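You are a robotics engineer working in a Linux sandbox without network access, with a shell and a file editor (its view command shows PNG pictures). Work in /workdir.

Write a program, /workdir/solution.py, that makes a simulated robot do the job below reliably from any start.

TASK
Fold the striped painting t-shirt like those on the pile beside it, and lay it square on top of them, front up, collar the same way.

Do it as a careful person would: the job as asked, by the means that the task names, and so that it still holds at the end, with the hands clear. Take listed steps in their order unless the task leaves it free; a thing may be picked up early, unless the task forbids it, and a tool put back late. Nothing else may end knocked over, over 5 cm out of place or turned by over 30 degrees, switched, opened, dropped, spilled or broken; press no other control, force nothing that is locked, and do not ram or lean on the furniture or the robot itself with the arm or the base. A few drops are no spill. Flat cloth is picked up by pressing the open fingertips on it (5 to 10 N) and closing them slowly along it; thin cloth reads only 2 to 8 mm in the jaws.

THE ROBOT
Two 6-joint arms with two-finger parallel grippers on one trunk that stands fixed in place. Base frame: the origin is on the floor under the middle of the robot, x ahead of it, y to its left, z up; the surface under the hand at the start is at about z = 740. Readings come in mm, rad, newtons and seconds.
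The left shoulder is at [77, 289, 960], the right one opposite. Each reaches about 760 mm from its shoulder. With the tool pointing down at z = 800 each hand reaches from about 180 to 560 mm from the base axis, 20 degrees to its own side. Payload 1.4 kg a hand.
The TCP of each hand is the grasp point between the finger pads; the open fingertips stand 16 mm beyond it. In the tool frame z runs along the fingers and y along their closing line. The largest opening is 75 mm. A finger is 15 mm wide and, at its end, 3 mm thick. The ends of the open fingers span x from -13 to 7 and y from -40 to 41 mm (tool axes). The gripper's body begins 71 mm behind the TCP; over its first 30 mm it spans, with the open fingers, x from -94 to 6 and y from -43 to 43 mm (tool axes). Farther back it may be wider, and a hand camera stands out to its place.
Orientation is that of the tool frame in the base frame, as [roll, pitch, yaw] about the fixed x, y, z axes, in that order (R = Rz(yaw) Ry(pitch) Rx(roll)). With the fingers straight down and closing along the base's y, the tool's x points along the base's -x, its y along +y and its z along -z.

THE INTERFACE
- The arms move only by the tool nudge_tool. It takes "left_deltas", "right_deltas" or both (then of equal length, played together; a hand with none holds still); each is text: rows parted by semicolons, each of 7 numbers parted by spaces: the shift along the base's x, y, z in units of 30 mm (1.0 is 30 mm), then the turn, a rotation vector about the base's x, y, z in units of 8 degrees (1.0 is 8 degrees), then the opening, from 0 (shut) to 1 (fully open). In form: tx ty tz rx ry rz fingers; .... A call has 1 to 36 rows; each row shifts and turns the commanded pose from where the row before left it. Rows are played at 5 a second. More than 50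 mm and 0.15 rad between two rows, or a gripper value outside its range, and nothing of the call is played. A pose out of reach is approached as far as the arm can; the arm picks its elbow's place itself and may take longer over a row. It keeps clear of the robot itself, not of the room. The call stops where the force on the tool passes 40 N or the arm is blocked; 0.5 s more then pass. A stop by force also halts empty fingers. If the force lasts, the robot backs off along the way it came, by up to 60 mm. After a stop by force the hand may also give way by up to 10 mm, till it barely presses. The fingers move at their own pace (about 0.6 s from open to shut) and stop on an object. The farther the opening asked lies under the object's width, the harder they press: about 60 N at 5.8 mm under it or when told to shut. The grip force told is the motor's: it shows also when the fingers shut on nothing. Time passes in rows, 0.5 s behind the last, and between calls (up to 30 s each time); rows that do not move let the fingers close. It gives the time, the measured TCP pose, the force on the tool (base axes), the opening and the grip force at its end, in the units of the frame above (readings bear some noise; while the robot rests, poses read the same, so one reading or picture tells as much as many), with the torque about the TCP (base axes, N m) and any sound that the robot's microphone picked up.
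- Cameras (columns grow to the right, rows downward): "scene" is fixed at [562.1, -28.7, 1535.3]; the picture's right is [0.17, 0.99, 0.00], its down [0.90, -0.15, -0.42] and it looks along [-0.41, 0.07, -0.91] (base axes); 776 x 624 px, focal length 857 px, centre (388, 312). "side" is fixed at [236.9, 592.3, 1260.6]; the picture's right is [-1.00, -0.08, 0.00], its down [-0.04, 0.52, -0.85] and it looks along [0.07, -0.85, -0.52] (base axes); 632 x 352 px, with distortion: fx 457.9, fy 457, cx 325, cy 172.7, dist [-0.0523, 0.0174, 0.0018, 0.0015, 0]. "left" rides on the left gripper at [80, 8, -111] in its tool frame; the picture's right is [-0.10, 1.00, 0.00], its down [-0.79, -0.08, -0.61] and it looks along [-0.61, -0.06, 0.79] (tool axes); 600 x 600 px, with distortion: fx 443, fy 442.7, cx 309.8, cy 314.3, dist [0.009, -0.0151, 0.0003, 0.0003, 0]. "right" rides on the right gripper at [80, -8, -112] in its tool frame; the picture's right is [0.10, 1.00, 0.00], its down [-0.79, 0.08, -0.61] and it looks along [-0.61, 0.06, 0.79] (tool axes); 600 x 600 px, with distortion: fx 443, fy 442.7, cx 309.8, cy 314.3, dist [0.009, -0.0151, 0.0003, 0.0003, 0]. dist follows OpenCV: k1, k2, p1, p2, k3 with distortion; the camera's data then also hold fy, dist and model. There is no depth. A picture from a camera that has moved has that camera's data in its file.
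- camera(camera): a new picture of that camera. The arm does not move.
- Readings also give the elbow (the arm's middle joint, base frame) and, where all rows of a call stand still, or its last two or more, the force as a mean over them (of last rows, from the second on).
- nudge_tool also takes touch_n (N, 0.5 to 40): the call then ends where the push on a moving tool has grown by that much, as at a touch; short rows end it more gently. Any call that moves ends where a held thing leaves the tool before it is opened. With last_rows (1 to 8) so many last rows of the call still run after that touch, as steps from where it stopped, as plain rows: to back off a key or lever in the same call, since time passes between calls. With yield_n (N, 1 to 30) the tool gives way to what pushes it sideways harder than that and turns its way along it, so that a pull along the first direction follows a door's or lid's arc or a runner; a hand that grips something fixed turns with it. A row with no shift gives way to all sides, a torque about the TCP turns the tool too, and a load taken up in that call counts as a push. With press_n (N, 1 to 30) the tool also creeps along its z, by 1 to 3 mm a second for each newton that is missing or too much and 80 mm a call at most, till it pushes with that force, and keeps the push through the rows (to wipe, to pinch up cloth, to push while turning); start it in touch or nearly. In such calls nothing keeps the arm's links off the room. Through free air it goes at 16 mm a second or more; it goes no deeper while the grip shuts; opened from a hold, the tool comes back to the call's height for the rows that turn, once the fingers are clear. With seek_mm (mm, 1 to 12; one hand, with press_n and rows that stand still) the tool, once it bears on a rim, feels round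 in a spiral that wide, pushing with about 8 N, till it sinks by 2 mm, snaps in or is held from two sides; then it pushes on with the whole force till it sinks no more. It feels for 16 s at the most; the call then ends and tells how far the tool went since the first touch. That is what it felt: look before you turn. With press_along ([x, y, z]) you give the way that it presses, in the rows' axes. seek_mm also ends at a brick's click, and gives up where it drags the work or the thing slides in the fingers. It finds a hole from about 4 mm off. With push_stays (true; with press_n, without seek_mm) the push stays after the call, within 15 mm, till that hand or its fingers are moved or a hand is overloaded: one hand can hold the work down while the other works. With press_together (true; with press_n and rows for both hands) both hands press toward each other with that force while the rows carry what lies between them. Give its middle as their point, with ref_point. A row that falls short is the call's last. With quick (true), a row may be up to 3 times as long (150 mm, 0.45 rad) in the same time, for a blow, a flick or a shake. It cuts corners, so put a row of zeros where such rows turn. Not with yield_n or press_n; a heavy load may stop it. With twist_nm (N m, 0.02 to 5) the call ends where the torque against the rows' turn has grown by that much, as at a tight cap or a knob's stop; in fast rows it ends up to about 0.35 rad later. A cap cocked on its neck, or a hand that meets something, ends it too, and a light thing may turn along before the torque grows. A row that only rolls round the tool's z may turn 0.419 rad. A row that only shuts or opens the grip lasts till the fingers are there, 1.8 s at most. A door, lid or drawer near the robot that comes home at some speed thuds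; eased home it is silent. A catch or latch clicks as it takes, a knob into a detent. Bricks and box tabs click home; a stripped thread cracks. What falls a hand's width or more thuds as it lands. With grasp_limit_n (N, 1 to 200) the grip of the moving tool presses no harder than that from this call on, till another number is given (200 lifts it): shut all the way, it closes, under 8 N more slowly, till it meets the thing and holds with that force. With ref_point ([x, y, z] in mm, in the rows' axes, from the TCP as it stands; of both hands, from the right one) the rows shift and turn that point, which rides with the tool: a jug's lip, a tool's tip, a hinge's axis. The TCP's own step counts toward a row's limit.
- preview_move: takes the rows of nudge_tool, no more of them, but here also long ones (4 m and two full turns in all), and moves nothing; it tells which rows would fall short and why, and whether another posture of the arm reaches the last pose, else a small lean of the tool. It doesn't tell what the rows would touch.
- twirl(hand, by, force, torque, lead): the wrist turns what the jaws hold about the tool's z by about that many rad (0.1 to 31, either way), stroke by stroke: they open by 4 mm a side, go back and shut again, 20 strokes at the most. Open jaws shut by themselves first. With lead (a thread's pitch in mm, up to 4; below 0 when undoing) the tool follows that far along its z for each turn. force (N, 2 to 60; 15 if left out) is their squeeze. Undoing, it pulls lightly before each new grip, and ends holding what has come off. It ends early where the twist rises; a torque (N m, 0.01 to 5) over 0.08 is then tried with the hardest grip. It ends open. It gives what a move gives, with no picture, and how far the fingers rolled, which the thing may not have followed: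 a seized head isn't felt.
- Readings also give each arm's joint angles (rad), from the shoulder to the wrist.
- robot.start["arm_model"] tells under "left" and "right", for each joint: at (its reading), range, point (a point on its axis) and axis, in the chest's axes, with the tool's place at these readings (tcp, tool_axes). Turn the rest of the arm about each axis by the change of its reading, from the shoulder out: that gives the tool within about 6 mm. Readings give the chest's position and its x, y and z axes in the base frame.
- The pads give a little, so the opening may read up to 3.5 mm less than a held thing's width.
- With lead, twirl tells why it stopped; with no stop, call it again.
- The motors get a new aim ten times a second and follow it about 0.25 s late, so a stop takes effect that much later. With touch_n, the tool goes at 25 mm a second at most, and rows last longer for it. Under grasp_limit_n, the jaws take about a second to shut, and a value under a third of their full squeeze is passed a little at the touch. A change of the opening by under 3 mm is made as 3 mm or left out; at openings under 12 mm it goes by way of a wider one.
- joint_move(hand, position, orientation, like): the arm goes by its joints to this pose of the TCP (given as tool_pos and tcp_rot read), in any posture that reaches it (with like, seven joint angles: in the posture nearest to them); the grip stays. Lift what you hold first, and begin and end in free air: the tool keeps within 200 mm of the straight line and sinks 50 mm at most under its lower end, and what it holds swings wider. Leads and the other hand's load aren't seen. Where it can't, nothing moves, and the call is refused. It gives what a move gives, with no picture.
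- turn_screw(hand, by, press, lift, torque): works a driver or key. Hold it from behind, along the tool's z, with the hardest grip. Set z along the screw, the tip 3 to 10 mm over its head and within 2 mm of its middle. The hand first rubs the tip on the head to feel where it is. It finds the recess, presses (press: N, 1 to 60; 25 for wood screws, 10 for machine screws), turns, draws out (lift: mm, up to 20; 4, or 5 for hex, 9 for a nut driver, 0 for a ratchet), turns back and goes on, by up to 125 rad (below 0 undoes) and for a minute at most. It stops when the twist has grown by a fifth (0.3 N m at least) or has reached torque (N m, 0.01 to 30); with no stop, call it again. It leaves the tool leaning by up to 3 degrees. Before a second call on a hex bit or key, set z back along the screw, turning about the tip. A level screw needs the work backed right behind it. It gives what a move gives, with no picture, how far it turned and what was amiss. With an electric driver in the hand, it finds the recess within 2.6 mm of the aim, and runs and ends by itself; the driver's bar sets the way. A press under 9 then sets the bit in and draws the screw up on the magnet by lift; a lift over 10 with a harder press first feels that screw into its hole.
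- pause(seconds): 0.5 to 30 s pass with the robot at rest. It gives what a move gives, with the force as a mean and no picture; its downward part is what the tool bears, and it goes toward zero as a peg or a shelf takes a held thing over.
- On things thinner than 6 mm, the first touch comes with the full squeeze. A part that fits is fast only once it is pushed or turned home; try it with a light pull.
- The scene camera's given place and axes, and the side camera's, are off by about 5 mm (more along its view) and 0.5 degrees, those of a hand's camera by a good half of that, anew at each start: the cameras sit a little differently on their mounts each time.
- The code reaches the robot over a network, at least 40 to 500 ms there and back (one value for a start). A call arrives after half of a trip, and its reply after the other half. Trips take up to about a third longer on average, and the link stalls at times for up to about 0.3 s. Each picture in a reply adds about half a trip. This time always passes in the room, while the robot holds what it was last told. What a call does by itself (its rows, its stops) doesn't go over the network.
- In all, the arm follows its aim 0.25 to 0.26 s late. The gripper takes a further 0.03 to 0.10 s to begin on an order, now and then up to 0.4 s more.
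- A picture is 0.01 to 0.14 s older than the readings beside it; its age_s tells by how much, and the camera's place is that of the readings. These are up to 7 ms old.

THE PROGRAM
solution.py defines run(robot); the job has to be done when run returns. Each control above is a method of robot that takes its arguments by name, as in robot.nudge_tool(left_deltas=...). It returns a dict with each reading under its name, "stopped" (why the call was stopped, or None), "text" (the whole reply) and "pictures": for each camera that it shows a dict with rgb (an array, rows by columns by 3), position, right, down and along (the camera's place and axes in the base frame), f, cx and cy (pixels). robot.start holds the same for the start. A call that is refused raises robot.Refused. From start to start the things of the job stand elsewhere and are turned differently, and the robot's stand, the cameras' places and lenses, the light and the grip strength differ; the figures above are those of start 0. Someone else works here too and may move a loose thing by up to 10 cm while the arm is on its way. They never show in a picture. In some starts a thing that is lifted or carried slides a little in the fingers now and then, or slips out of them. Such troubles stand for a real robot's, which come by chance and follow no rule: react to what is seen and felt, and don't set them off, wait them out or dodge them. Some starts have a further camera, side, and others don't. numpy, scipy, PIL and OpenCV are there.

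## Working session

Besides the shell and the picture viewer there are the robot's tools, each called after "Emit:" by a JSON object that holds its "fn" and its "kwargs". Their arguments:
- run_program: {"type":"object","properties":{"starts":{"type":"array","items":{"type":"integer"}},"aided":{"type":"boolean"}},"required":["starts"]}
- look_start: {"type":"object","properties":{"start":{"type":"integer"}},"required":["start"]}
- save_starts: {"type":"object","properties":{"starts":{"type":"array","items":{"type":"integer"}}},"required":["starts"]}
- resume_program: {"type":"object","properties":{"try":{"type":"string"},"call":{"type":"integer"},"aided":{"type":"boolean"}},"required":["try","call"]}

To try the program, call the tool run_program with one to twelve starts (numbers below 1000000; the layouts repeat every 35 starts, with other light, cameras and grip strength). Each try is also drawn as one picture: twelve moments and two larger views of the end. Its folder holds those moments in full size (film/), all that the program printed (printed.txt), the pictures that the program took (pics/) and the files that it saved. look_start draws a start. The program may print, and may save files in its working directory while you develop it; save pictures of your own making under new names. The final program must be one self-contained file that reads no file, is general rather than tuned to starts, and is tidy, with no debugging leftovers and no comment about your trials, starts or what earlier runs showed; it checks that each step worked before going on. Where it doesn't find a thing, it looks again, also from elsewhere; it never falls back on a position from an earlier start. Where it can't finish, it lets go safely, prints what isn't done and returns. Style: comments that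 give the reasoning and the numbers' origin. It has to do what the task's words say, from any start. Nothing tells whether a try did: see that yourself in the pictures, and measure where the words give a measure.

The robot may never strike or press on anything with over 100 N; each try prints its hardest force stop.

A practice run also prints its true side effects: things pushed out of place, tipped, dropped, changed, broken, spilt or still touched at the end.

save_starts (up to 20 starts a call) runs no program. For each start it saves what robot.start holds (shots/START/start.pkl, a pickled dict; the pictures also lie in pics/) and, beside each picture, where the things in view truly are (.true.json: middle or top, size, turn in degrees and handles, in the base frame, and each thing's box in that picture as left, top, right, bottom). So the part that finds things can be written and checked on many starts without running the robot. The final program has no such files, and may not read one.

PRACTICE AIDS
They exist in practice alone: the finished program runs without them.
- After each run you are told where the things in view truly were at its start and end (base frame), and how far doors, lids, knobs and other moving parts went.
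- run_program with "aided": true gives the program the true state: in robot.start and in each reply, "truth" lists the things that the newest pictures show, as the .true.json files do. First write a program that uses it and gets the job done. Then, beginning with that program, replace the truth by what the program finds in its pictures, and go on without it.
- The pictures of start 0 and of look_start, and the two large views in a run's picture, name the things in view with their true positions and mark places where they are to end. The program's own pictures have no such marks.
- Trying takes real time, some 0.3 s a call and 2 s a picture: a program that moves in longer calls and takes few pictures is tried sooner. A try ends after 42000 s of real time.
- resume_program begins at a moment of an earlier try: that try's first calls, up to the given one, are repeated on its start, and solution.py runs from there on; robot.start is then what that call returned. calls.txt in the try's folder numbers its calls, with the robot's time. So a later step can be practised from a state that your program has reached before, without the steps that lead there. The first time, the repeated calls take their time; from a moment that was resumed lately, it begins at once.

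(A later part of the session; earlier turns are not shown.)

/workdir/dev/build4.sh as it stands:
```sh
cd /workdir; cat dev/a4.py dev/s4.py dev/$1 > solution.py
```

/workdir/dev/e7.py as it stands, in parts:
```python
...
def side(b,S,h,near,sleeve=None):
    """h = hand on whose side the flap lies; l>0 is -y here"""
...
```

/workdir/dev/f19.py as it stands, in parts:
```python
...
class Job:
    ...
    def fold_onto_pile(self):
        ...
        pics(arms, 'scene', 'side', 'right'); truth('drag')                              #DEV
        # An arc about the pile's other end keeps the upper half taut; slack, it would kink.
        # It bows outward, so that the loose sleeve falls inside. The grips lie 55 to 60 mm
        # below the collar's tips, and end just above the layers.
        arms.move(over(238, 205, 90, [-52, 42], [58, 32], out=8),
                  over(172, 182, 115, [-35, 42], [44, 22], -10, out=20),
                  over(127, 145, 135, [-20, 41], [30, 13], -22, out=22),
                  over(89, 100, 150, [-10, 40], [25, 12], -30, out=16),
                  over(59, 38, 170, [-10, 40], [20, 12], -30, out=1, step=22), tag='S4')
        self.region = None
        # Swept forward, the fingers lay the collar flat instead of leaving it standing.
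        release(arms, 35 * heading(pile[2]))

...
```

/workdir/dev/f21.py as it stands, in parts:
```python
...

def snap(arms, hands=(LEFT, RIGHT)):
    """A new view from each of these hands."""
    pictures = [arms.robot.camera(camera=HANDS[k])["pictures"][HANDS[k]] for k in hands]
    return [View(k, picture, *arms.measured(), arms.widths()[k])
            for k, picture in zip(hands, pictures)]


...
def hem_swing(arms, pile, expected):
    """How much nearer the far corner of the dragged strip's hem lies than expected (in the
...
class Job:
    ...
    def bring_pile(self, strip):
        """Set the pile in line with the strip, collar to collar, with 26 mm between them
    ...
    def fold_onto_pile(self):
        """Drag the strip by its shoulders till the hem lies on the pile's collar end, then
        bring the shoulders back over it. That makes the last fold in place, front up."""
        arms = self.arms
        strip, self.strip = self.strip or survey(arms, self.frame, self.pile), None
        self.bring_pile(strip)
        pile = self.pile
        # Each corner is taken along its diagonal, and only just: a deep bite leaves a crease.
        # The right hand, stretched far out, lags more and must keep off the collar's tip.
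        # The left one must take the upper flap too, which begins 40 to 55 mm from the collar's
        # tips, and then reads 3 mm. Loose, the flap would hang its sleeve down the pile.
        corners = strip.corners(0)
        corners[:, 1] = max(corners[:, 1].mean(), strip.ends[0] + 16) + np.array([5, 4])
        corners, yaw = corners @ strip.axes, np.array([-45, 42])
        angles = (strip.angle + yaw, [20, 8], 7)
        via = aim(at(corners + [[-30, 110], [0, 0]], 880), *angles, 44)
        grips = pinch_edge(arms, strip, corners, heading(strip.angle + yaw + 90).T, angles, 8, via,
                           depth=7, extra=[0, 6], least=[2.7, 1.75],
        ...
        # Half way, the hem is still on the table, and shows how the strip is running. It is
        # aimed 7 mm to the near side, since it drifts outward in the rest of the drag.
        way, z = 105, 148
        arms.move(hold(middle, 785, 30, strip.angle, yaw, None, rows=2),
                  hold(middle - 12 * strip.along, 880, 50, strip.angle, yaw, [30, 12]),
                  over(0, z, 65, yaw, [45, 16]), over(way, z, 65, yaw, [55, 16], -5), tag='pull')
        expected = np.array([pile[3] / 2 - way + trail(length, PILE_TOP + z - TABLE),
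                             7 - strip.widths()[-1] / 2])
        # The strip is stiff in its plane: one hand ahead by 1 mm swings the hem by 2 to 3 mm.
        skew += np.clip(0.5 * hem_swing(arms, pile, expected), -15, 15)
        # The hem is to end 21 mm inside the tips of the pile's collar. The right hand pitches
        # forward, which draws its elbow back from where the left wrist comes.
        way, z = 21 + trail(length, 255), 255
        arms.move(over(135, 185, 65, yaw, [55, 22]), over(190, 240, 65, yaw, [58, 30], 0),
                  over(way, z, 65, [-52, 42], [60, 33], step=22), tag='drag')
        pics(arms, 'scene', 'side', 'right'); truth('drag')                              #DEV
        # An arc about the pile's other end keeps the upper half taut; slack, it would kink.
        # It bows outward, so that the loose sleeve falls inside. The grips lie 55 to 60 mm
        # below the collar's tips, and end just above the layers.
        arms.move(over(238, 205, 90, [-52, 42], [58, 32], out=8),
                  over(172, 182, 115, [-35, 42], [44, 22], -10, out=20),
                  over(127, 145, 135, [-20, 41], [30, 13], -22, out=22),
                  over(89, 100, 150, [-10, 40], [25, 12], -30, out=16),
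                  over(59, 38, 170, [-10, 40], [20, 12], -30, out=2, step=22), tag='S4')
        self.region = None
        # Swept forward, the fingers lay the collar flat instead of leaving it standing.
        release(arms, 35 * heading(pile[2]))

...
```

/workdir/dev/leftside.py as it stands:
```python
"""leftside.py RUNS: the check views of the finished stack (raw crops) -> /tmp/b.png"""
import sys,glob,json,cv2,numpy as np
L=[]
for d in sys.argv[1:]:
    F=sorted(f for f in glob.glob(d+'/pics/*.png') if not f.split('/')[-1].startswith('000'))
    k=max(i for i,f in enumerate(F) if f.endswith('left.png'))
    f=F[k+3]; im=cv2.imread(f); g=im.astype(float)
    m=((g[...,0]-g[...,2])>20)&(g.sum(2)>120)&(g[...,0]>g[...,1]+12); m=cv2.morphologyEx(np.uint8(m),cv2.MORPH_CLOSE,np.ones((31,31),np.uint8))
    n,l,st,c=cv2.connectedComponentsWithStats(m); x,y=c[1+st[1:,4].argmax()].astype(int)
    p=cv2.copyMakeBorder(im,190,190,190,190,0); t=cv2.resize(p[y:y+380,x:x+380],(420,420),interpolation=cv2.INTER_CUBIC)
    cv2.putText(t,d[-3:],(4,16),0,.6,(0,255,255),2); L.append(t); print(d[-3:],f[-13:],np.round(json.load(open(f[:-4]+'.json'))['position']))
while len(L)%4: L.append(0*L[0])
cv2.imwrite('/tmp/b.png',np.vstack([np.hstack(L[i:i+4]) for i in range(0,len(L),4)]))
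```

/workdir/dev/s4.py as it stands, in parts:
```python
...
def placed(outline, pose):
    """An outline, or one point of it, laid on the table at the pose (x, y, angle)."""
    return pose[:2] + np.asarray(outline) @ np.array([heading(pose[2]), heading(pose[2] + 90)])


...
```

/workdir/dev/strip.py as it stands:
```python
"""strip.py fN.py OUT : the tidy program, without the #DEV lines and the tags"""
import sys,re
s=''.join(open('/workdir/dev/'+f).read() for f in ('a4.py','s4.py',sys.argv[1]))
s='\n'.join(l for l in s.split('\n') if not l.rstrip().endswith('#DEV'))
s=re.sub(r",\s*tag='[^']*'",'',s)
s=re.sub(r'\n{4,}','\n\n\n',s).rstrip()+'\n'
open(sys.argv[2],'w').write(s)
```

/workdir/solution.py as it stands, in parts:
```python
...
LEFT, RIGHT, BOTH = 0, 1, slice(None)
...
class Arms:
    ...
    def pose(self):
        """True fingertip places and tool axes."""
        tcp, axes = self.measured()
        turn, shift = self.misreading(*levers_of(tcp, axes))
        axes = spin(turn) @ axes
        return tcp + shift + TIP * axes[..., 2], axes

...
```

```bash
cd /workdir && cp dev/f21.py dev/f22.py && python3 - <<'E'
p='/workdir/dev/f22.py'; s=open(p).read()
def rep(a,b):
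    global s
    assert s.count(a)==1,(s.count(a),a); s=s.replace(a,b)
rep('''        self.bring_pile(strip)
        pile = self.pile
''','''        self.bring_pile(strip)
        # The strip is truly 440 mm long. Cameras that show it longer are off in scale, and
        # the fold would then fall short on the pile, by about one and a half times as much.
        pile = shifted(self.pile, np.clip(1.5 * (np.ptp(strip.ends) - 440), -7, 11), 0)
''')
rep('''        # The strip is stiff in its plane: one hand ahead by 1 mm swings the hem by 2 to 3 mm.
        skew += np.clip(0.5 * hem_swing(arms, pile, expected), -15, 15)
''','''        # The strip is stiff in its plane, so one hand ahead of the other steers the hem. That
        # mends two thirds of the swing; for the rest, both hands go to the other side.
        swing = np.clip(hem_swing(arms, pile, expected), -30, 30)
        skew += swing / 2
        pile = shifted(pile, 0, 1.5 - 0.3 * swing)
''')
rep("out=2, step=22","out=1, step=22")
rep('''def snap(arms, hands=(LEFT, RIGHT)):''','''def shifted(pose, ahead, left):
    """A pose, moved along its own axes."""
    return np.r_[placed((ahead, left), pose), pose[2:]]


def snap(arms, hands=(LEFT, RIGHT)):''')
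# the mean is kept in the printed log only
open(p,'w').write(s)
E
grep -n -A6 "^def placed" dev/s4.py; grep -n "lift = skim\|skim(arms" dev/f22.py
bash dev/build4.sh f22.py && python3 dev/dry3.py 2,9,19,13 '!!|FAILED|TROUBLE' 2>/dev/null | cut -c1-200
python3 dev/strip.py f22.py solution.py && cp solution.py dev/final_v5.py && awk 'length>100' solution.py; grep -n "DEV\|log(\|DRY\|FAKE\|tag" solution.py; python3 -m pyflakes solution.py 2>/dev/null; python3 -c "import ast;ast.parse(open('solution.py').read())"; diff dev/final_v4.py solution.py
```

```text
30:def placed(outline, pose):
31-    """An outline, or one point of it, laid on the table at the pose (x, y, angle)."""
32-    return pose[:2] + np.asarray(outline) @ np.array([heading(pose[2]), heading(pose[2] + 90)])
33-
34-
35-def local(points, pose):
36-    """Points of the table in the axes of a pose: the reverse of placed."""
276:    skim(arms, [[spot(-15, 45, step=25)], [spot(0, 35, step=10)],
308:def skim(arms, legs):
339:        skim(arms, [[spot(start, 40, PILE_FOOT + 15, step=20),
371:    foot = foot + skim(arms, closing + sliding)
2 time 232 cpu 6.6
In doubt: the collar is curled, or it lies a little far back.
9 time 256 cpu 7.2
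19 time 231 cpu 6.5
13 time 254 cpu 7.4
770:    stages = ((spots, TABLE + 36, 0), (spots, TABLE, force), (spots + shift, TABLE, force))
771:    states = np.array([aim(at(xy, z), *angles, gap, -push * UP)[0] for xy, z, push in stages])
634a635,639
> def shifted(pose, ahead, left):
>     """A pose, moved along its own axes."""
>     return np.r_[placed((ahead, left), pose), pose[2:]]
> 
> 
902c907,908
<     face is 7 mm from the TCP."""
---
>     face is 7 mm from the TCP. On a long way they work up on to the cloth, and lowered there
>     they would jam. So they are set against it anew every 100 mm at most."""
909,914c915,922
<     arms.move(spot(pile, 45, 900, pitch=0, roll=0, gap=OPEN), spot(pile, 40, 810, pitch=-15),
<               spot(pile, 40, PILE_FOOT + 5, rows=3))
<     poses = np.linspace(pile, goal, 2 + int(abs(goal[1] - pile[1]) / 50))
<     lift = skim(arms, [[spot(pile, 20, PILE_FOOT + 5, step=10)]]
<                 + [[spot(pose, 0, PILE_FOOT, step=18)] for pose in poses])[RIGHT]
<     arms.move(spot(goal, 35, PILE_FOOT + lift + 12, step=20), spot(goal, 45, 880))
---
>     arms.move(spot(pile, 45, 900, pitch=0, roll=0, gap=OPEN), spot(pile, 40, 810, pitch=-15))
>     poses = np.linspace(pile, goal, 2 + int(abs(goal[1] - pile[1]) / 100))
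>     for start, end in zip(poses, poses[1:]):
>         skim(arms, [[spot(start, 40, PILE_FOOT + 15, step=20),
>                      spot(start, 40, PILE_FOOT + 5, rows=2), aim(),
>                      spot(start, 20, PILE_FOOT + 5, step=10)],
>                     [spot(start, 0, PILE_FOOT, step=18)], [spot(end, 0, PILE_FOOT, step=18)]])
>     arms.move(spot(goal, 35, PILE_FOOT + 15, step=20), spot(goal, 45, 880))
977,978c985,987
<         beyond a grip curls under. The fold comes to lie a few millimetres outside them."""
<         return placed([(33, 4 - self.pile[4] / 2), (398, 11 - self.pile[4] / 2)], pose)
---
>         beyond a grip curls under. The fold comes to lie a few millimetres outside them, and
>         is to be 6 mm inside the pile's outline."""
>         return placed([(33, 10 - self.pile[4] / 2), (399, 17 - self.pile[4] / 2)], pose)
1040c1049
<         # The body hangs 240 mm from the grips, which take up 23 mm, and the sleeve 340 mm.
---
>         # The body hangs 230 mm from the grips, which take up 23 mm, and the sleeve 330 mm.
1042c1051
<         body = HALF_SHIRT[0][1] + self.pile[4] / 2 - 23
---
>         body = HALF_SHIRT[0][1] + self.pile[4] / 2 - 6 - 23
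1064,1065c1073,1074
<         # The strip is made 5 mm narrower than the pile: it spreads when it is folded in half.
<         flaps = np.array([far, shape.sides(cuff[1])[1]]) - edges[:, 0] - self.pile[4] + [4, 6]
---
>         # The strip is made 11 mm narrower than the pile: it spreads when it is folded in half.
>         flaps = np.array([far, shape.sides(cuff[1])[1]]) - edges[:, 0] - self.pile[4] + [10, 12]
1126c1135,1137
<         pile = self.pile
---
>         # The strip is truly 440 mm long. Cameras that show it longer are off in scale, and
>         # the fold would then fall short on the pile, by about one and a half times as much.
>         pile = shifted(self.pile, np.clip(1.5 * (np.ptp(strip.ends) - 440), -7, 11), 0)
1132c1143
<         corners[:, 1] = corners[:, 1].mean() + np.array([7, 4])
---
>         corners[:, 1] = max(corners[:, 1].mean(), strip.ends[0] + 16) + np.array([5, 4])
1164,1165c1175,1179
<         # The strip is stiff in its plane: one hand ahead by 1 mm swings the hem by 2 to 3 mm.
<         skew += np.clip(0.5 * hem_swing(arms, pile, expected), -15, 15)
---
>         # The strip is stiff in its plane, so one hand ahead of the other steers the hem. That
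>         # mends two thirds of the swing; for the rest, both hands go to the other side.
>         swing = np.clip(hem_swing(arms, pile, expected), -30, 30)
>         skew += swing / 2
>         pile = shifted(pile, 0, 1.5 - 0.3 * swing)
1178c1192
<                   over(59, 38, 170, [-10, 40], [20, 12], -30, out=3, step=22))
---
>                   over(59, 38, 170, [-10, 40], [20, 12], -30, out=1, step=22))
1203c1217
<         for left in range(6)[::-1]:
---
>         for left in range(7)[::-1]:
1207c1221
<             astray = (off[[0, 2]] > ([28, 16] if within_reach and left > 3 else [38, 22])).any()
---
>             astray = (off[[0, 2]] > ([28, 16] if within_reach and left > 1 else [38, 22])).any()
```

Emit:
{"fn": "run_program", "kwargs": {"starts": [363,364,365,366,367,368,369,370,371,372,373,374], "aided": false}}

```text
start 363: the program ran to its end; ended at 269 s after 164 calls; force stops 0; side effects: none; picture: runs/039_start363/film.png
truly, at the start (base frame, mm): striped t-shirt middle [474.0, 16.0, 742.0], its own corners (two of the hem, then the upper outer ends) [[211.0, 127.0, 742.0], [285.0, -197.0, 742.0], [642.0, -204.0, 743.0], [530.0, 288.0, 743.0]], the middle of its top edge [672.0, 61.0, 742.0], 100% lying open; folded striped t-shirt middle [330.0, -425.0, 771.0], turned -89.0 degrees; folded striped t-shirt middle [340.0, -421.0, 750.0], turned -91.0 degrees
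truly, at the end (base frame, mm): striped t-shirt middle [323.0, -425.0, 795.0], its own corners (two of the hem, then the upper outer ends) [[423.0, -393.0, 792.0], [424.0, -449.0, 794.0], [322.0, -401.0, 799.0], [352.0, -395.0, 793.0]], the middle of its top edge [422.0, -432.0, 797.0], 28% lying open; folded striped t-shirt middle [330.0, -423.0, 771.0], turned -91.0 degrees; folded striped t-shirt middle [342.0, -427.0, 750.0], turned -91.0 degrees

start 364: the program ran to its end; ended at 273 s after 168 calls; force stops 0; side effects: none; picture: runs/039_start364/film.png
truly, at the start (base frame, mm): striped t-shirt middle [487.0, 74.0, 742.0], its own corners (two of the hem, then the upper outer ends) [[284.0, 275.0, 742.0], [232.0, -54.0, 742.0], [561.0, -193.0, 743.0], [638.0, 305.0, 741.0]], the middle of its top edge [687.0, 43.0, 742.0], 100% lying open; folded striped t-shirt middle [380.0, -375.0, 771.0], turned -89.0 degrees; folded striped t-shirt middle [390.0, -370.0, 750.0], turned -91.0 degrees
truly, at the end (base frame, mm): striped t-shirt middle [377.0, -373.0, 795.0], its own corners (two of the hem, then the upper outer ends) [[452.0, -362.0, 790.0], [456.0, -392.0, 789.0], [410.0, -310.0, 803.0], [391.0, -347.0, 793.0]], the middle of its top edge [498.0, -370.0, 784.0], 29% lying open; folded striped t-shirt middle [386.0, -377.0, 771.0], turned -90.0 degrees; folded striped t-shirt middle [397.0, -381.0, 750.0], turned -92.0 degrees

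start 365: the program ran to its end; ended at 305 s after 164 calls; force stops 0; side effects: none; picture: runs/039_start365/film.png
truly, at the start (base frame, mm): striped t-shirt middle [466.0, 8.0, 742.0], its own corners (two of the hem, then the upper outer ends) [[189.0, 79.0, 742.0], [310.0, -231.0, 742.0], [664.0, -185.0, 743.0], [481.0, 285.0, 743.0]], the middle of its top edge [655.0, 82.0, 742.0], 100% lying open; folded striped t-shirt middle [330.0, -475.0, 771.0], turned -89.0 degrees; folded striped t-shirt middle [340.0, -471.0, 750.0], turned -91.0 degrees
truly, at the end (base frame, mm): striped t-shirt middle [352.0, -475.0, 795.0], its own corners (two of the hem, then the upper outer ends) [[423.0, -464.0, 793.0], [428.0, -485.0, 793.0], [375.0, -407.0, 812.0], [395.0, -417.0, 791.0]], the middle of its top edge [471.0, -469.0, 782.0], 27% lying open; folded striped t-shirt middle [352.0, -474.0, 771.0], turned -91.0 degrees; folded striped t-shirt middle [367.0, -480.0, 750.0], turned -91.0 degrees

start 366: the program ran to its end; ended at 298 s after 165 calls; force stops 0; side effects: none; picture: runs/039_start366/film.png
truly, at the start (base frame, mm): striped t-shirt middle [441.0, 10.0, 742.0], its own corners (two of the hem, then the upper outer ends) [[240.0, 213.0, 742.0], [185.0, -115.0, 742.0], [512.0, -258.0, 743.0], [596.0, 240.0, 743.0]], the middle of its top edge [641.0, -24.0, 742.0], 100% lying open; folded striped t-shirt middle [330.0, -475.0, 771.0], turned -89.0 degrees; folded striped t-shirt middle [340.0, -471.0, 750.0], turned -91.0 degrees
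truly, at the end (base frame, mm): striped t-shirt middle [344.0, -473.0, 794.0], its own corners (two of the hem, then the upper outer ends) [[422.0, -473.0, 792.0], [424.0, -498.0, 789.0], [367.0, -404.0, 801.0], [371.0, -489.0, 789.0]], the middle of its top edge [459.0, -466.0, 782.0], 28% lying open; folded striped t-shirt middle [344.0, -477.0, 771.0], turned -90.0 degrees; folded striped t-shirt middle [357.0, -480.0, 750.0], turned -91.0 degrees

start 367: the program ran to its end; ended at 265 s after 176 calls; force stops 0; side effects: none; picture: runs/039_start367/film.png
truly, at the start (base frame, mm): striped t-shirt middle [438.0, 120.0, 742.0], its own corners (two of the hem, then the upper outer ends) [[170.0, 219.0, 742.0], [259.0, -102.0, 742.0], [616.0, -93.0, 743.0], [481.0, 394.0, 743.0]], the middle of its top edge [633.0, 174.0, 742.0], 100% lying open; folded striped t-shirt middle [330.0, -325.0, 771.0], turned -89.0 degrees; folded striped t-shirt middle [340.0, -321.0, 750.0], turned -91.0 degrees
truly, at the end (base frame, mm): striped t-shirt middle [330.0, -328.0, 795.0], its own corners (two of the hem, then the upper outer ends) [[415.0, -313.0, 793.0], [431.0, -353.0, 789.0], [353.0, -278.0, 811.0], [367.0, -285.0, 791.0]], the middle of its top edge [438.0, -336.0, 786.0], 28% lying open; folded striped t-shirt middle [331.0, -326.0, 771.0], turned -91.0 degrees; folded striped t-shirt middle [345.0, -331.0, 750.0], turned -91.0 degrees

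start 368: the program ran to its end; ended at 233 s after 152 calls; force stops 0; side effects: none; picture: runs/039_start368/film.png
truly, at the start (base frame, mm): striped t-shirt middle [493.0, -70.0, 742.0], its own corners (two of the hem, then the upper outer ends) [[330.0, 164.0, 742.0], [219.0, -150.0, 742.0], [517.0, -346.0, 743.0], [685.0, 130.0, 743.0]], the middle of its top edge [684.0, -137.0, 742.0], 100% lying open; folded striped t-shirt middle [380.0, -525.0, 771.0], turned -89.0 degrees; folded striped t-shirt middle [390.0, -521.0, 750.0], turned -91.0 degrees
truly, at the end (base frame, mm): striped t-shirt middle [396.0, -521.0, 795.0], its own corners (two of the hem, then the upper outer ends) [[485.0, -493.0, 792.0], [489.0, -529.0, 789.0], [449.0, -475.0, 801.0], [431.0, -519.0, 788.0]], the middle of its top edge [500.0, -531.0, 786.0], 27% lying open; folded striped t-shirt middle [397.0, -525.0, 771.0], turned -89.0 degrees; folded striped t-shirt middle [409.0, -529.0, 750.0], turned -92.0 degrees

start 369: the program ran to its end; ended at 220 s after 144 calls; force stops 0; side effects: none; picture: runs/039_start369/film.png
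truly, at the start (base frame, mm): striped t-shirt middle [485.0, -28.0, 742.0], its own corners (two of the hem, then the upper outer ends) [[293.0, 183.0, 742.0], [224.0, -143.0, 742.0], [545.0, -299.0, 743.0], [649.0, 195.0, 743.0]], the middle of its top edge [684.0, -70.0, 742.0], 100% lying open; folded striped t-shirt middle [380.0, -475.0, 771.0], turned -89.0 degrees; folded striped t-shirt middle [390.0, -470.0, 750.0], turned -91.0 degrees
truly, at the end (base frame, mm): striped t-shirt middle [390.0, -467.0, 795.0], its own corners (two of the hem, then the upper outer ends) [[478.0, -439.0, 793.0], [474.0, -466.0, 794.0], [424.0, -402.0, 800.0], [411.0, -472.0, 788.0]], the middle of its top edge [497.0, -471.0, 780.0], 26% lying open; folded striped t-shirt middle [384.0, -474.0, 771.0], turned -90.0 degrees; folded striped t-shirt middle [397.0, -477.0, 750.0], turned -91.0 degrees

start 370: the program ran to its end; ended at 327 s after 182 calls; force stops 0; side effects: none; picture: runs/039_start370/film.png
truly, at the start (base frame, mm): striped t-shirt middle [459.0, 41.0, 742.0], its own corners (two of the hem, then the upper outer ends) [[191.0, 137.0, 742.0], [282.0, -183.0, 742.0], [638.0, -171.0, 743.0], [500.0, 315.0, 743.0]], the middle of its top edge [654.0, 96.0, 742.0], 100% lying open; folded striped t-shirt middle [330.0, -425.0, 771.0], turned -89.0 degrees; folded striped t-shirt middle [340.0, -421.0, 750.0], turned -91.0 degrees
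truly, at the end (base frame, mm): striped t-shirt middle [337.0, -424.0, 794.0], its own corners (two of the hem, then the upper outer ends) [[430.0, -384.0, 792.0], [429.0, -437.0, 792.0], [376.0, -382.0, 804.0], [392.0, -388.0, 792.0]], the middle of its top edge [443.0, -425.0, 791.0], 28% lying open; folded striped t-shirt middle [347.0, -426.0, 771.0], turned -91.0 degrees; folded striped t-shirt middle [359.0, -429.0, 750.0], turned -91.0 degrees

start 371: the program ran to its end; ended at 281 s after 178 calls; force stops 0; side effects: none; picture: runs/039_start371/film.png
truly, at the start (base frame, mm): striped t-shirt middle [411.0, 65.0, 742.0], its own corners (two of the hem, then the upper outer ends) [[172.0, 221.0, 742.0], [188.0, -112.0, 742.0], [538.0, -181.0, 743.0], [514.0, 323.0, 743.0]], the middle of its top edge [614.0, 75.0, 742.0], 100% lying open; folded striped t-shirt middle [330.0, -425.0, 771.0], turned -89.0 degrees; folded striped t-shirt middle [340.0, -421.0, 750.0], turned -91.0 degrees
truly, at the end (base frame, mm): striped t-shirt middle [328.0, -423.0, 795.0], its own corners (two of the hem, then the upper outer ends) [[416.0, -409.0, 792.0], [400.0, -420.0, 787.0], [355.0, -369.0, 795.0], [379.0, -418.0, 796.0]], the middle of its top edge [434.0, -433.0, 787.0], 25% lying open; folded striped t-shirt middle [332.0, -428.0, 771.0], turned -91.0 degrees; folded striped t-shirt middle [343.0, -433.0, 750.0], turned -92.0 degrees

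start 372: the program ran to its end; ended at 245 s after 172 calls; force stops 0; side effects: none; picture: runs/039_start372/film.png
truly, at the start (base frame, mm): striped t-shirt middle [418.0, 41.0, 742.0], its own corners (two of the hem, then the upper outer ends) [[203.0, 229.0, 742.0], [172.0, -103.0, 742.0], [509.0, -221.0, 743.0], [556.0, 282.0, 743.0]], the middle of its top edge [620.0, 22.0, 742.0], 100% lying open; folded striped t-shirt middle [330.0, -425.0, 771.0], turned -89.0 degrees; folded striped t-shirt middle [340.0, -421.0, 750.0], turned -91.0 degrees
truly, at the end (base frame, mm): striped t-shirt middle [325.0, -426.0, 794.0], its own corners (two of the hem, then the upper outer ends) [[391.0, -398.0, 790.0], [384.0, -414.0, 786.0], [365.0, -384.0, 805.0], [384.0, -414.0, 789.0]], the middle of its top edge [433.0, -436.0, 768.0], 29% lying open; folded striped t-shirt middle [314.0, -417.0, 771.0], turned -90.0 degrees; folded striped t-shirt middle [327.0, -421.0, 750.0], turned -92.0 degrees

start 373: the program ran to its end; ended at 251 s after 148 calls; force stops 0; side effects: none; picture: runs/039_start373/film.png
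truly, at the start (base frame, mm): striped t-shirt middle [402.0, 40.0, 742.0], its own corners (two of the hem, then the upper outer ends) [[165.0, 199.0, 742.0], [176.0, -133.0, 742.0], [525.0, -208.0, 743.0], [509.0, 296.0, 743.0]], the middle of its top edge [605.0, 47.0, 742.0], 100% lying open; folded striped t-shirt middle [330.0, -425.0, 771.0], turned -89.0 degrees; folded striped t-shirt middle [340.0, -421.0, 750.0], turned -91.0 degrees
truly, at the end (base frame, mm): striped t-shirt middle [325.0, -429.0, 794.0], its own corners (two of the hem, then the upper outer ends) [[422.0, -399.0, 791.0], [418.0, -453.0, 789.0], [354.0, -368.0, 803.0], [375.0, -403.0, 790.0]], the middle of its top edge [433.0, -423.0, 784.0], 28% lying open; folded striped t-shirt middle [331.0, -427.0, 771.0], turned -90.0 degrees; folded striped t-shirt middle [343.0, -431.0, 750.0], turned -91.0 degrees

start 374: the program ran to its end; ended at 300 s after 187 calls; force stops 0; side effects: none; picture: runs/039_start374/film.png
truly, at the start (base frame, mm): striped t-shirt middle [462.0, 21.0, 742.0], its own corners (two of the hem, then the upper outer ends) [[194.0, 118.0, 742.0], [284.0, -203.0, 742.0], [641.0, -191.0, 743.0], [504.0, 295.0, 743.0]], the middle of its top edge [657.0, 76.0, 742.0], 100% lying open; folded striped t-shirt middle [340.0, -421.0, 750.0], turned -91.0 degrees
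truly, at the end (base frame, mm): striped t-shirt middle [333.0, -431.0, 793.0], its own corners (two of the hem, then the upper outer ends) [[413.0, -392.0, 791.0], [409.0, -462.0, 788.0], [357.0, -370.0, 795.0], [384.0, -446.0, 790.0]], the middle of its top edge [450.0, -430.0, 769.0], 30% lying open; folded striped t-shirt middle [328.0, -429.0, 771.0], turned -90.0 degrees; folded striped t-shirt middle [340.0, -432.0, 750.0], turned -91.0 degrees
```

```bash
cd /workdir; cat > /tmp/end.json <<'E'
{"363":[330,-423,-91],"364":[386,-377,-90],"365":[352,-474,-91],"366":[344,-477,-90],"367":[331,-326,-91],"368":[397,-525,-89],"369":[384,-474,-90],"370":[347,-426,-91],"371":[332,-428,-91],"372":[314,-417,-90],"373":[331,-427,-90],"374":[328,-429,-90]}
E
cat runs/039_*/printed.txt; cmp solution.py dev/final_v5.py; python3 dev/measure.py runs/039_*; python3 dev/leftside.py runs/039_* >/dev/null; python3 dev/sidecheck.py runs/039_* >/dev/null
```

```text
363 size 222 x 208 widths [198. 204. 186.] | beyond edge: collar -3 fold -5 left +10 right +9
364 size 241 x 196 widths [150. 188. 182.] | beyond edge: collar +14 fold -2 left +7 right +0
365 size 228 x 203 widths [180. 192. 192.] | beyond edge: collar +9 fold -10 left +10 right +5
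366 size 231 x 195 widths [182. 190. 192.] | beyond edge: collar +16 fold -14 left +6 right +0
367 size 230 x 206 widths [150. 204. 198.] | beyond edge: collar +9 fold -8 left +9 right +8
368 size 226 x 198 widths [188. 196. 190.] | beyond edge: collar +8 fold -12 left +6 right +2
369 size 233 x 195 widths [172. 184. 192.] | beyond edge: collar +16 fold -12 left +13 right -7
370 size 226 x 211 widths [194. 208. 172.] | beyond edge: collar -4 fold +1 left +19 right +3
371 size 221 x 183 widths [174. 180. 180.] | beyond edge: collar +1 fold -9 left +2 right -8
372 size 225 x 197 widths [176. 192. 196.] | beyond edge: collar +1 fold -4 left +1 right +8
373 size 227 x 199 widths [184. 192. 192.] | beyond edge: collar -3 fold +1 left +7 right +2
374 size 233 x 205 widths [192. 200. 204.] | beyond edge: collar +10 fold -6 left +8 right +8
```

View /tmp/a.png

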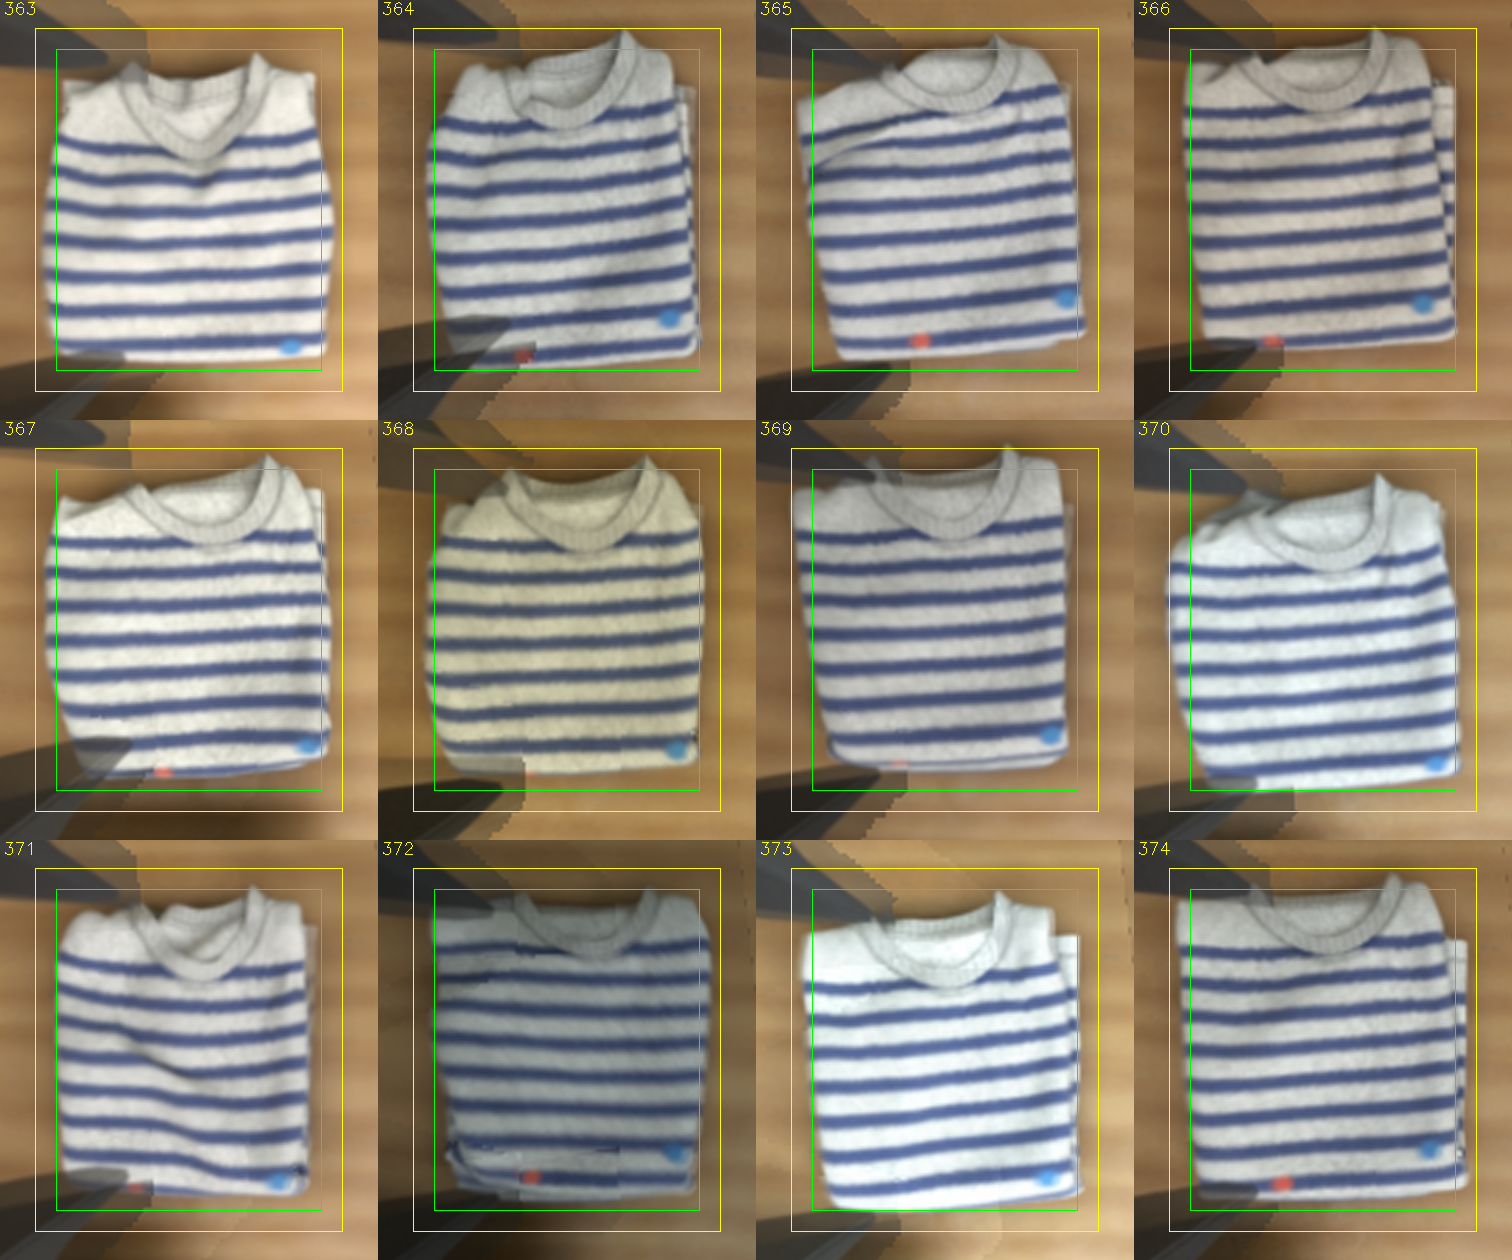

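View /tmp/b.png

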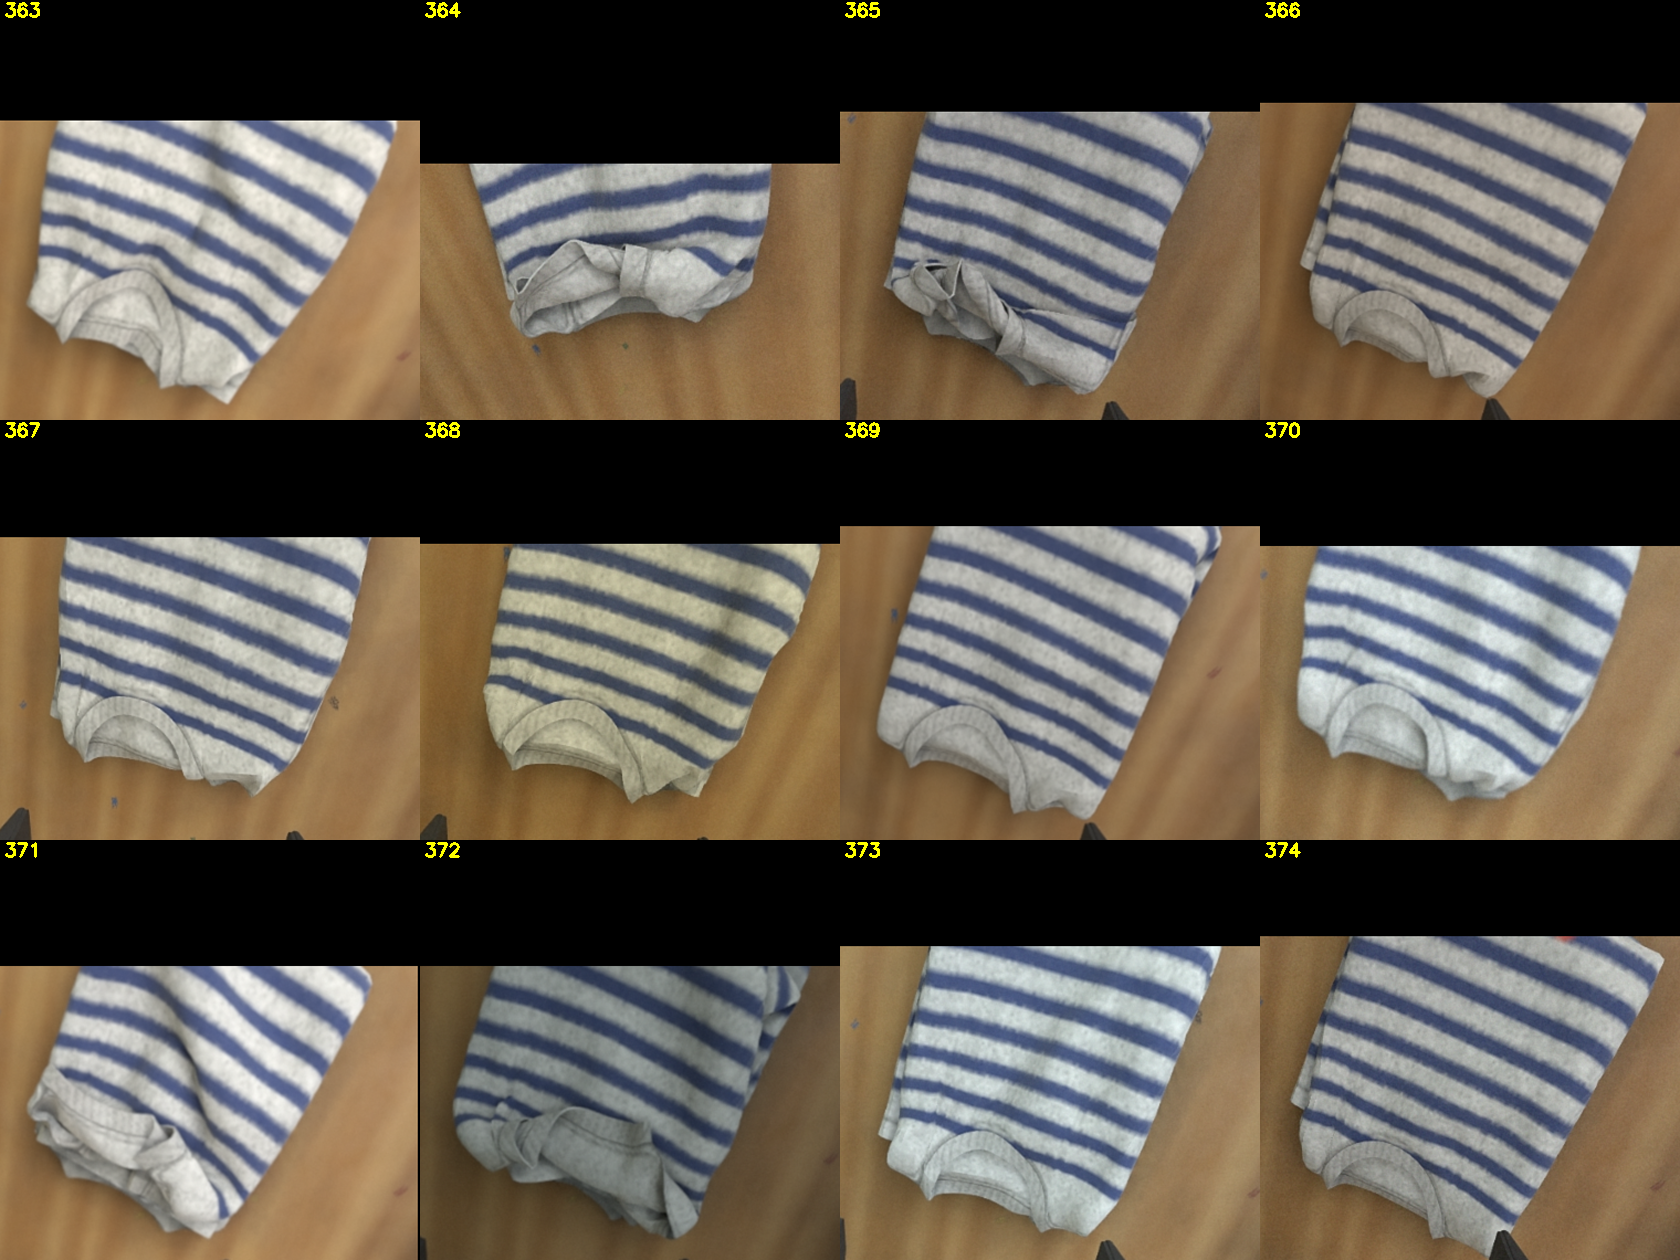

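```bash
cd /workdir && cat dev/endside.py; ls runs/039_start365/film; python3 -c "
import cv2;print(cv2.imread('/workdir/runs/039_start365/film.png').shape)"
```

```text
import sys,glob,cv2,numpy as np
ims=[]
for d in sys.argv[1:]:
    im=cv2.imread(sorted(glob.glob(d+'/film/11_*.png'))[0]); f=im.astype(float)
    m=((f[...,0]-f[...,2])>25)&(f.sum(2)>120)&(f[...,0]>f[...,1]+15); m=cv2.morphologyEx(np.uint8(m),cv2.MORPH_CLOSE,np.ones((21,21),np.uint8))
    n,l,st,c=cv2.connectedComponentsWithStats(m); k=1+st[1:,4].argmax() if n>1 else 0; x,y=c[k].astype(int)
    p=cv2.copyMakeBorder(im,110,110,110,110,0); t=cv2.resize(p[y:y+220,x:x+220],(440,440),interpolation=cv2.INTER_CUBIC)
    cv2.putText(t,d[-12:],(4,14),0,0.5,(0,255,255),1); ims.append(t)
while len(ims)%4: ims.append(0*ims[0])
cv2.imwrite('/tmp/b.png',np.vstack([np.hstack(ims[i:i+4]) for i in range(0,len(ims),4)]))
00_0s.png
01_18s.png
02_42s.png
03_70s.png
04_89s.png
05_109s.png
06_127s.png
07_155s.png
08_187s.png
09_223s.png
10_263s.png
11_305s.png
(1000, 1280, 3)
```

```bash
cd /workdir && cat dev/endpic2.py; python3 dev/endside.py runs/039_*; cp /tmp/b.png /tmp/d.png; python3 dev/endpic2.py runs/039_* ; ls -la /tmp/*.png | tail
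```

```text
"""endpic2.py RUNDIR... : top view of the finished stack from the last two right-hand pictures (tidy builds)"""
import sys,glob,os,json,cv2,numpy as np
ims=[]
for d in sys.argv[1:]:
    F=sorted(glob.glob(d+'/pics/*_right.png'))[-2:]; T=[]
    j=json.load(open(F[0][:-4]+'.json')); P=np.array(j['position']); mid=P[:2]+[-10,38]
    f=F[0]; K=np.array([[j['f'],0,j['cx']],[0,j['fy'],j['cy']],[0,0,1]]); R=np.array([j[k] for k in('right','down','along')])
    X,Y=np.meshgrid(mid[0]+160-np.arange(384)/1.2,mid[1]+150-np.arange(360)/1.2,indexing='ij')
    c=(np.dstack([X,Y,0*X+802])-P)@R.T; uv=c[...,:2]/c[...,2:]*[K[0,0],K[1,1]]+K[:2,2]
    t=cv2.remap(cv2.imread(f),np.float32(uv[...,0]),np.float32(uv[...,1]),cv2.INTER_CUBIC)
    cv2.putText(t,d[-12:],(4,14),0,0.45,(0,255,255),1); cv2.line(t,(10,374),(70,374),(0,255,255),2); cv2.putText(t,'50 mm',(75,378),0,0.4,(0,255,255),1); ims.append(t)
while len(ims)%4: ims.append(0*ims[0])
cv2.imwrite('/tmp/a.png',np.vstack([np.hstack(ims[i:i+4]) for i in range(0,len(ims),4)]))
-rw-r--r-- 1 agent agent 2276519 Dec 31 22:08 /tmp/a.png
-rw-r--r-- 1 agent agent 1388064 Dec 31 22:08 /tmp/b.png
-rw-r--r-- 1 agent agent 2196266 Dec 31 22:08 /tmp/c.png
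-rw-r--r-- 1 agent agent 1388064 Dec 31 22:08 /tmp/d.png
-rw-r--r-- 1 agent agent 1290634 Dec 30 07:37 /tmp/m.png
-rw-r--r-- 1 agent agent 3574249 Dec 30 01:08 /tmp/m2.png
-rw-r--r-- 1 agent agent 1086811 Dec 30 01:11 /tmp/tpl.png
```

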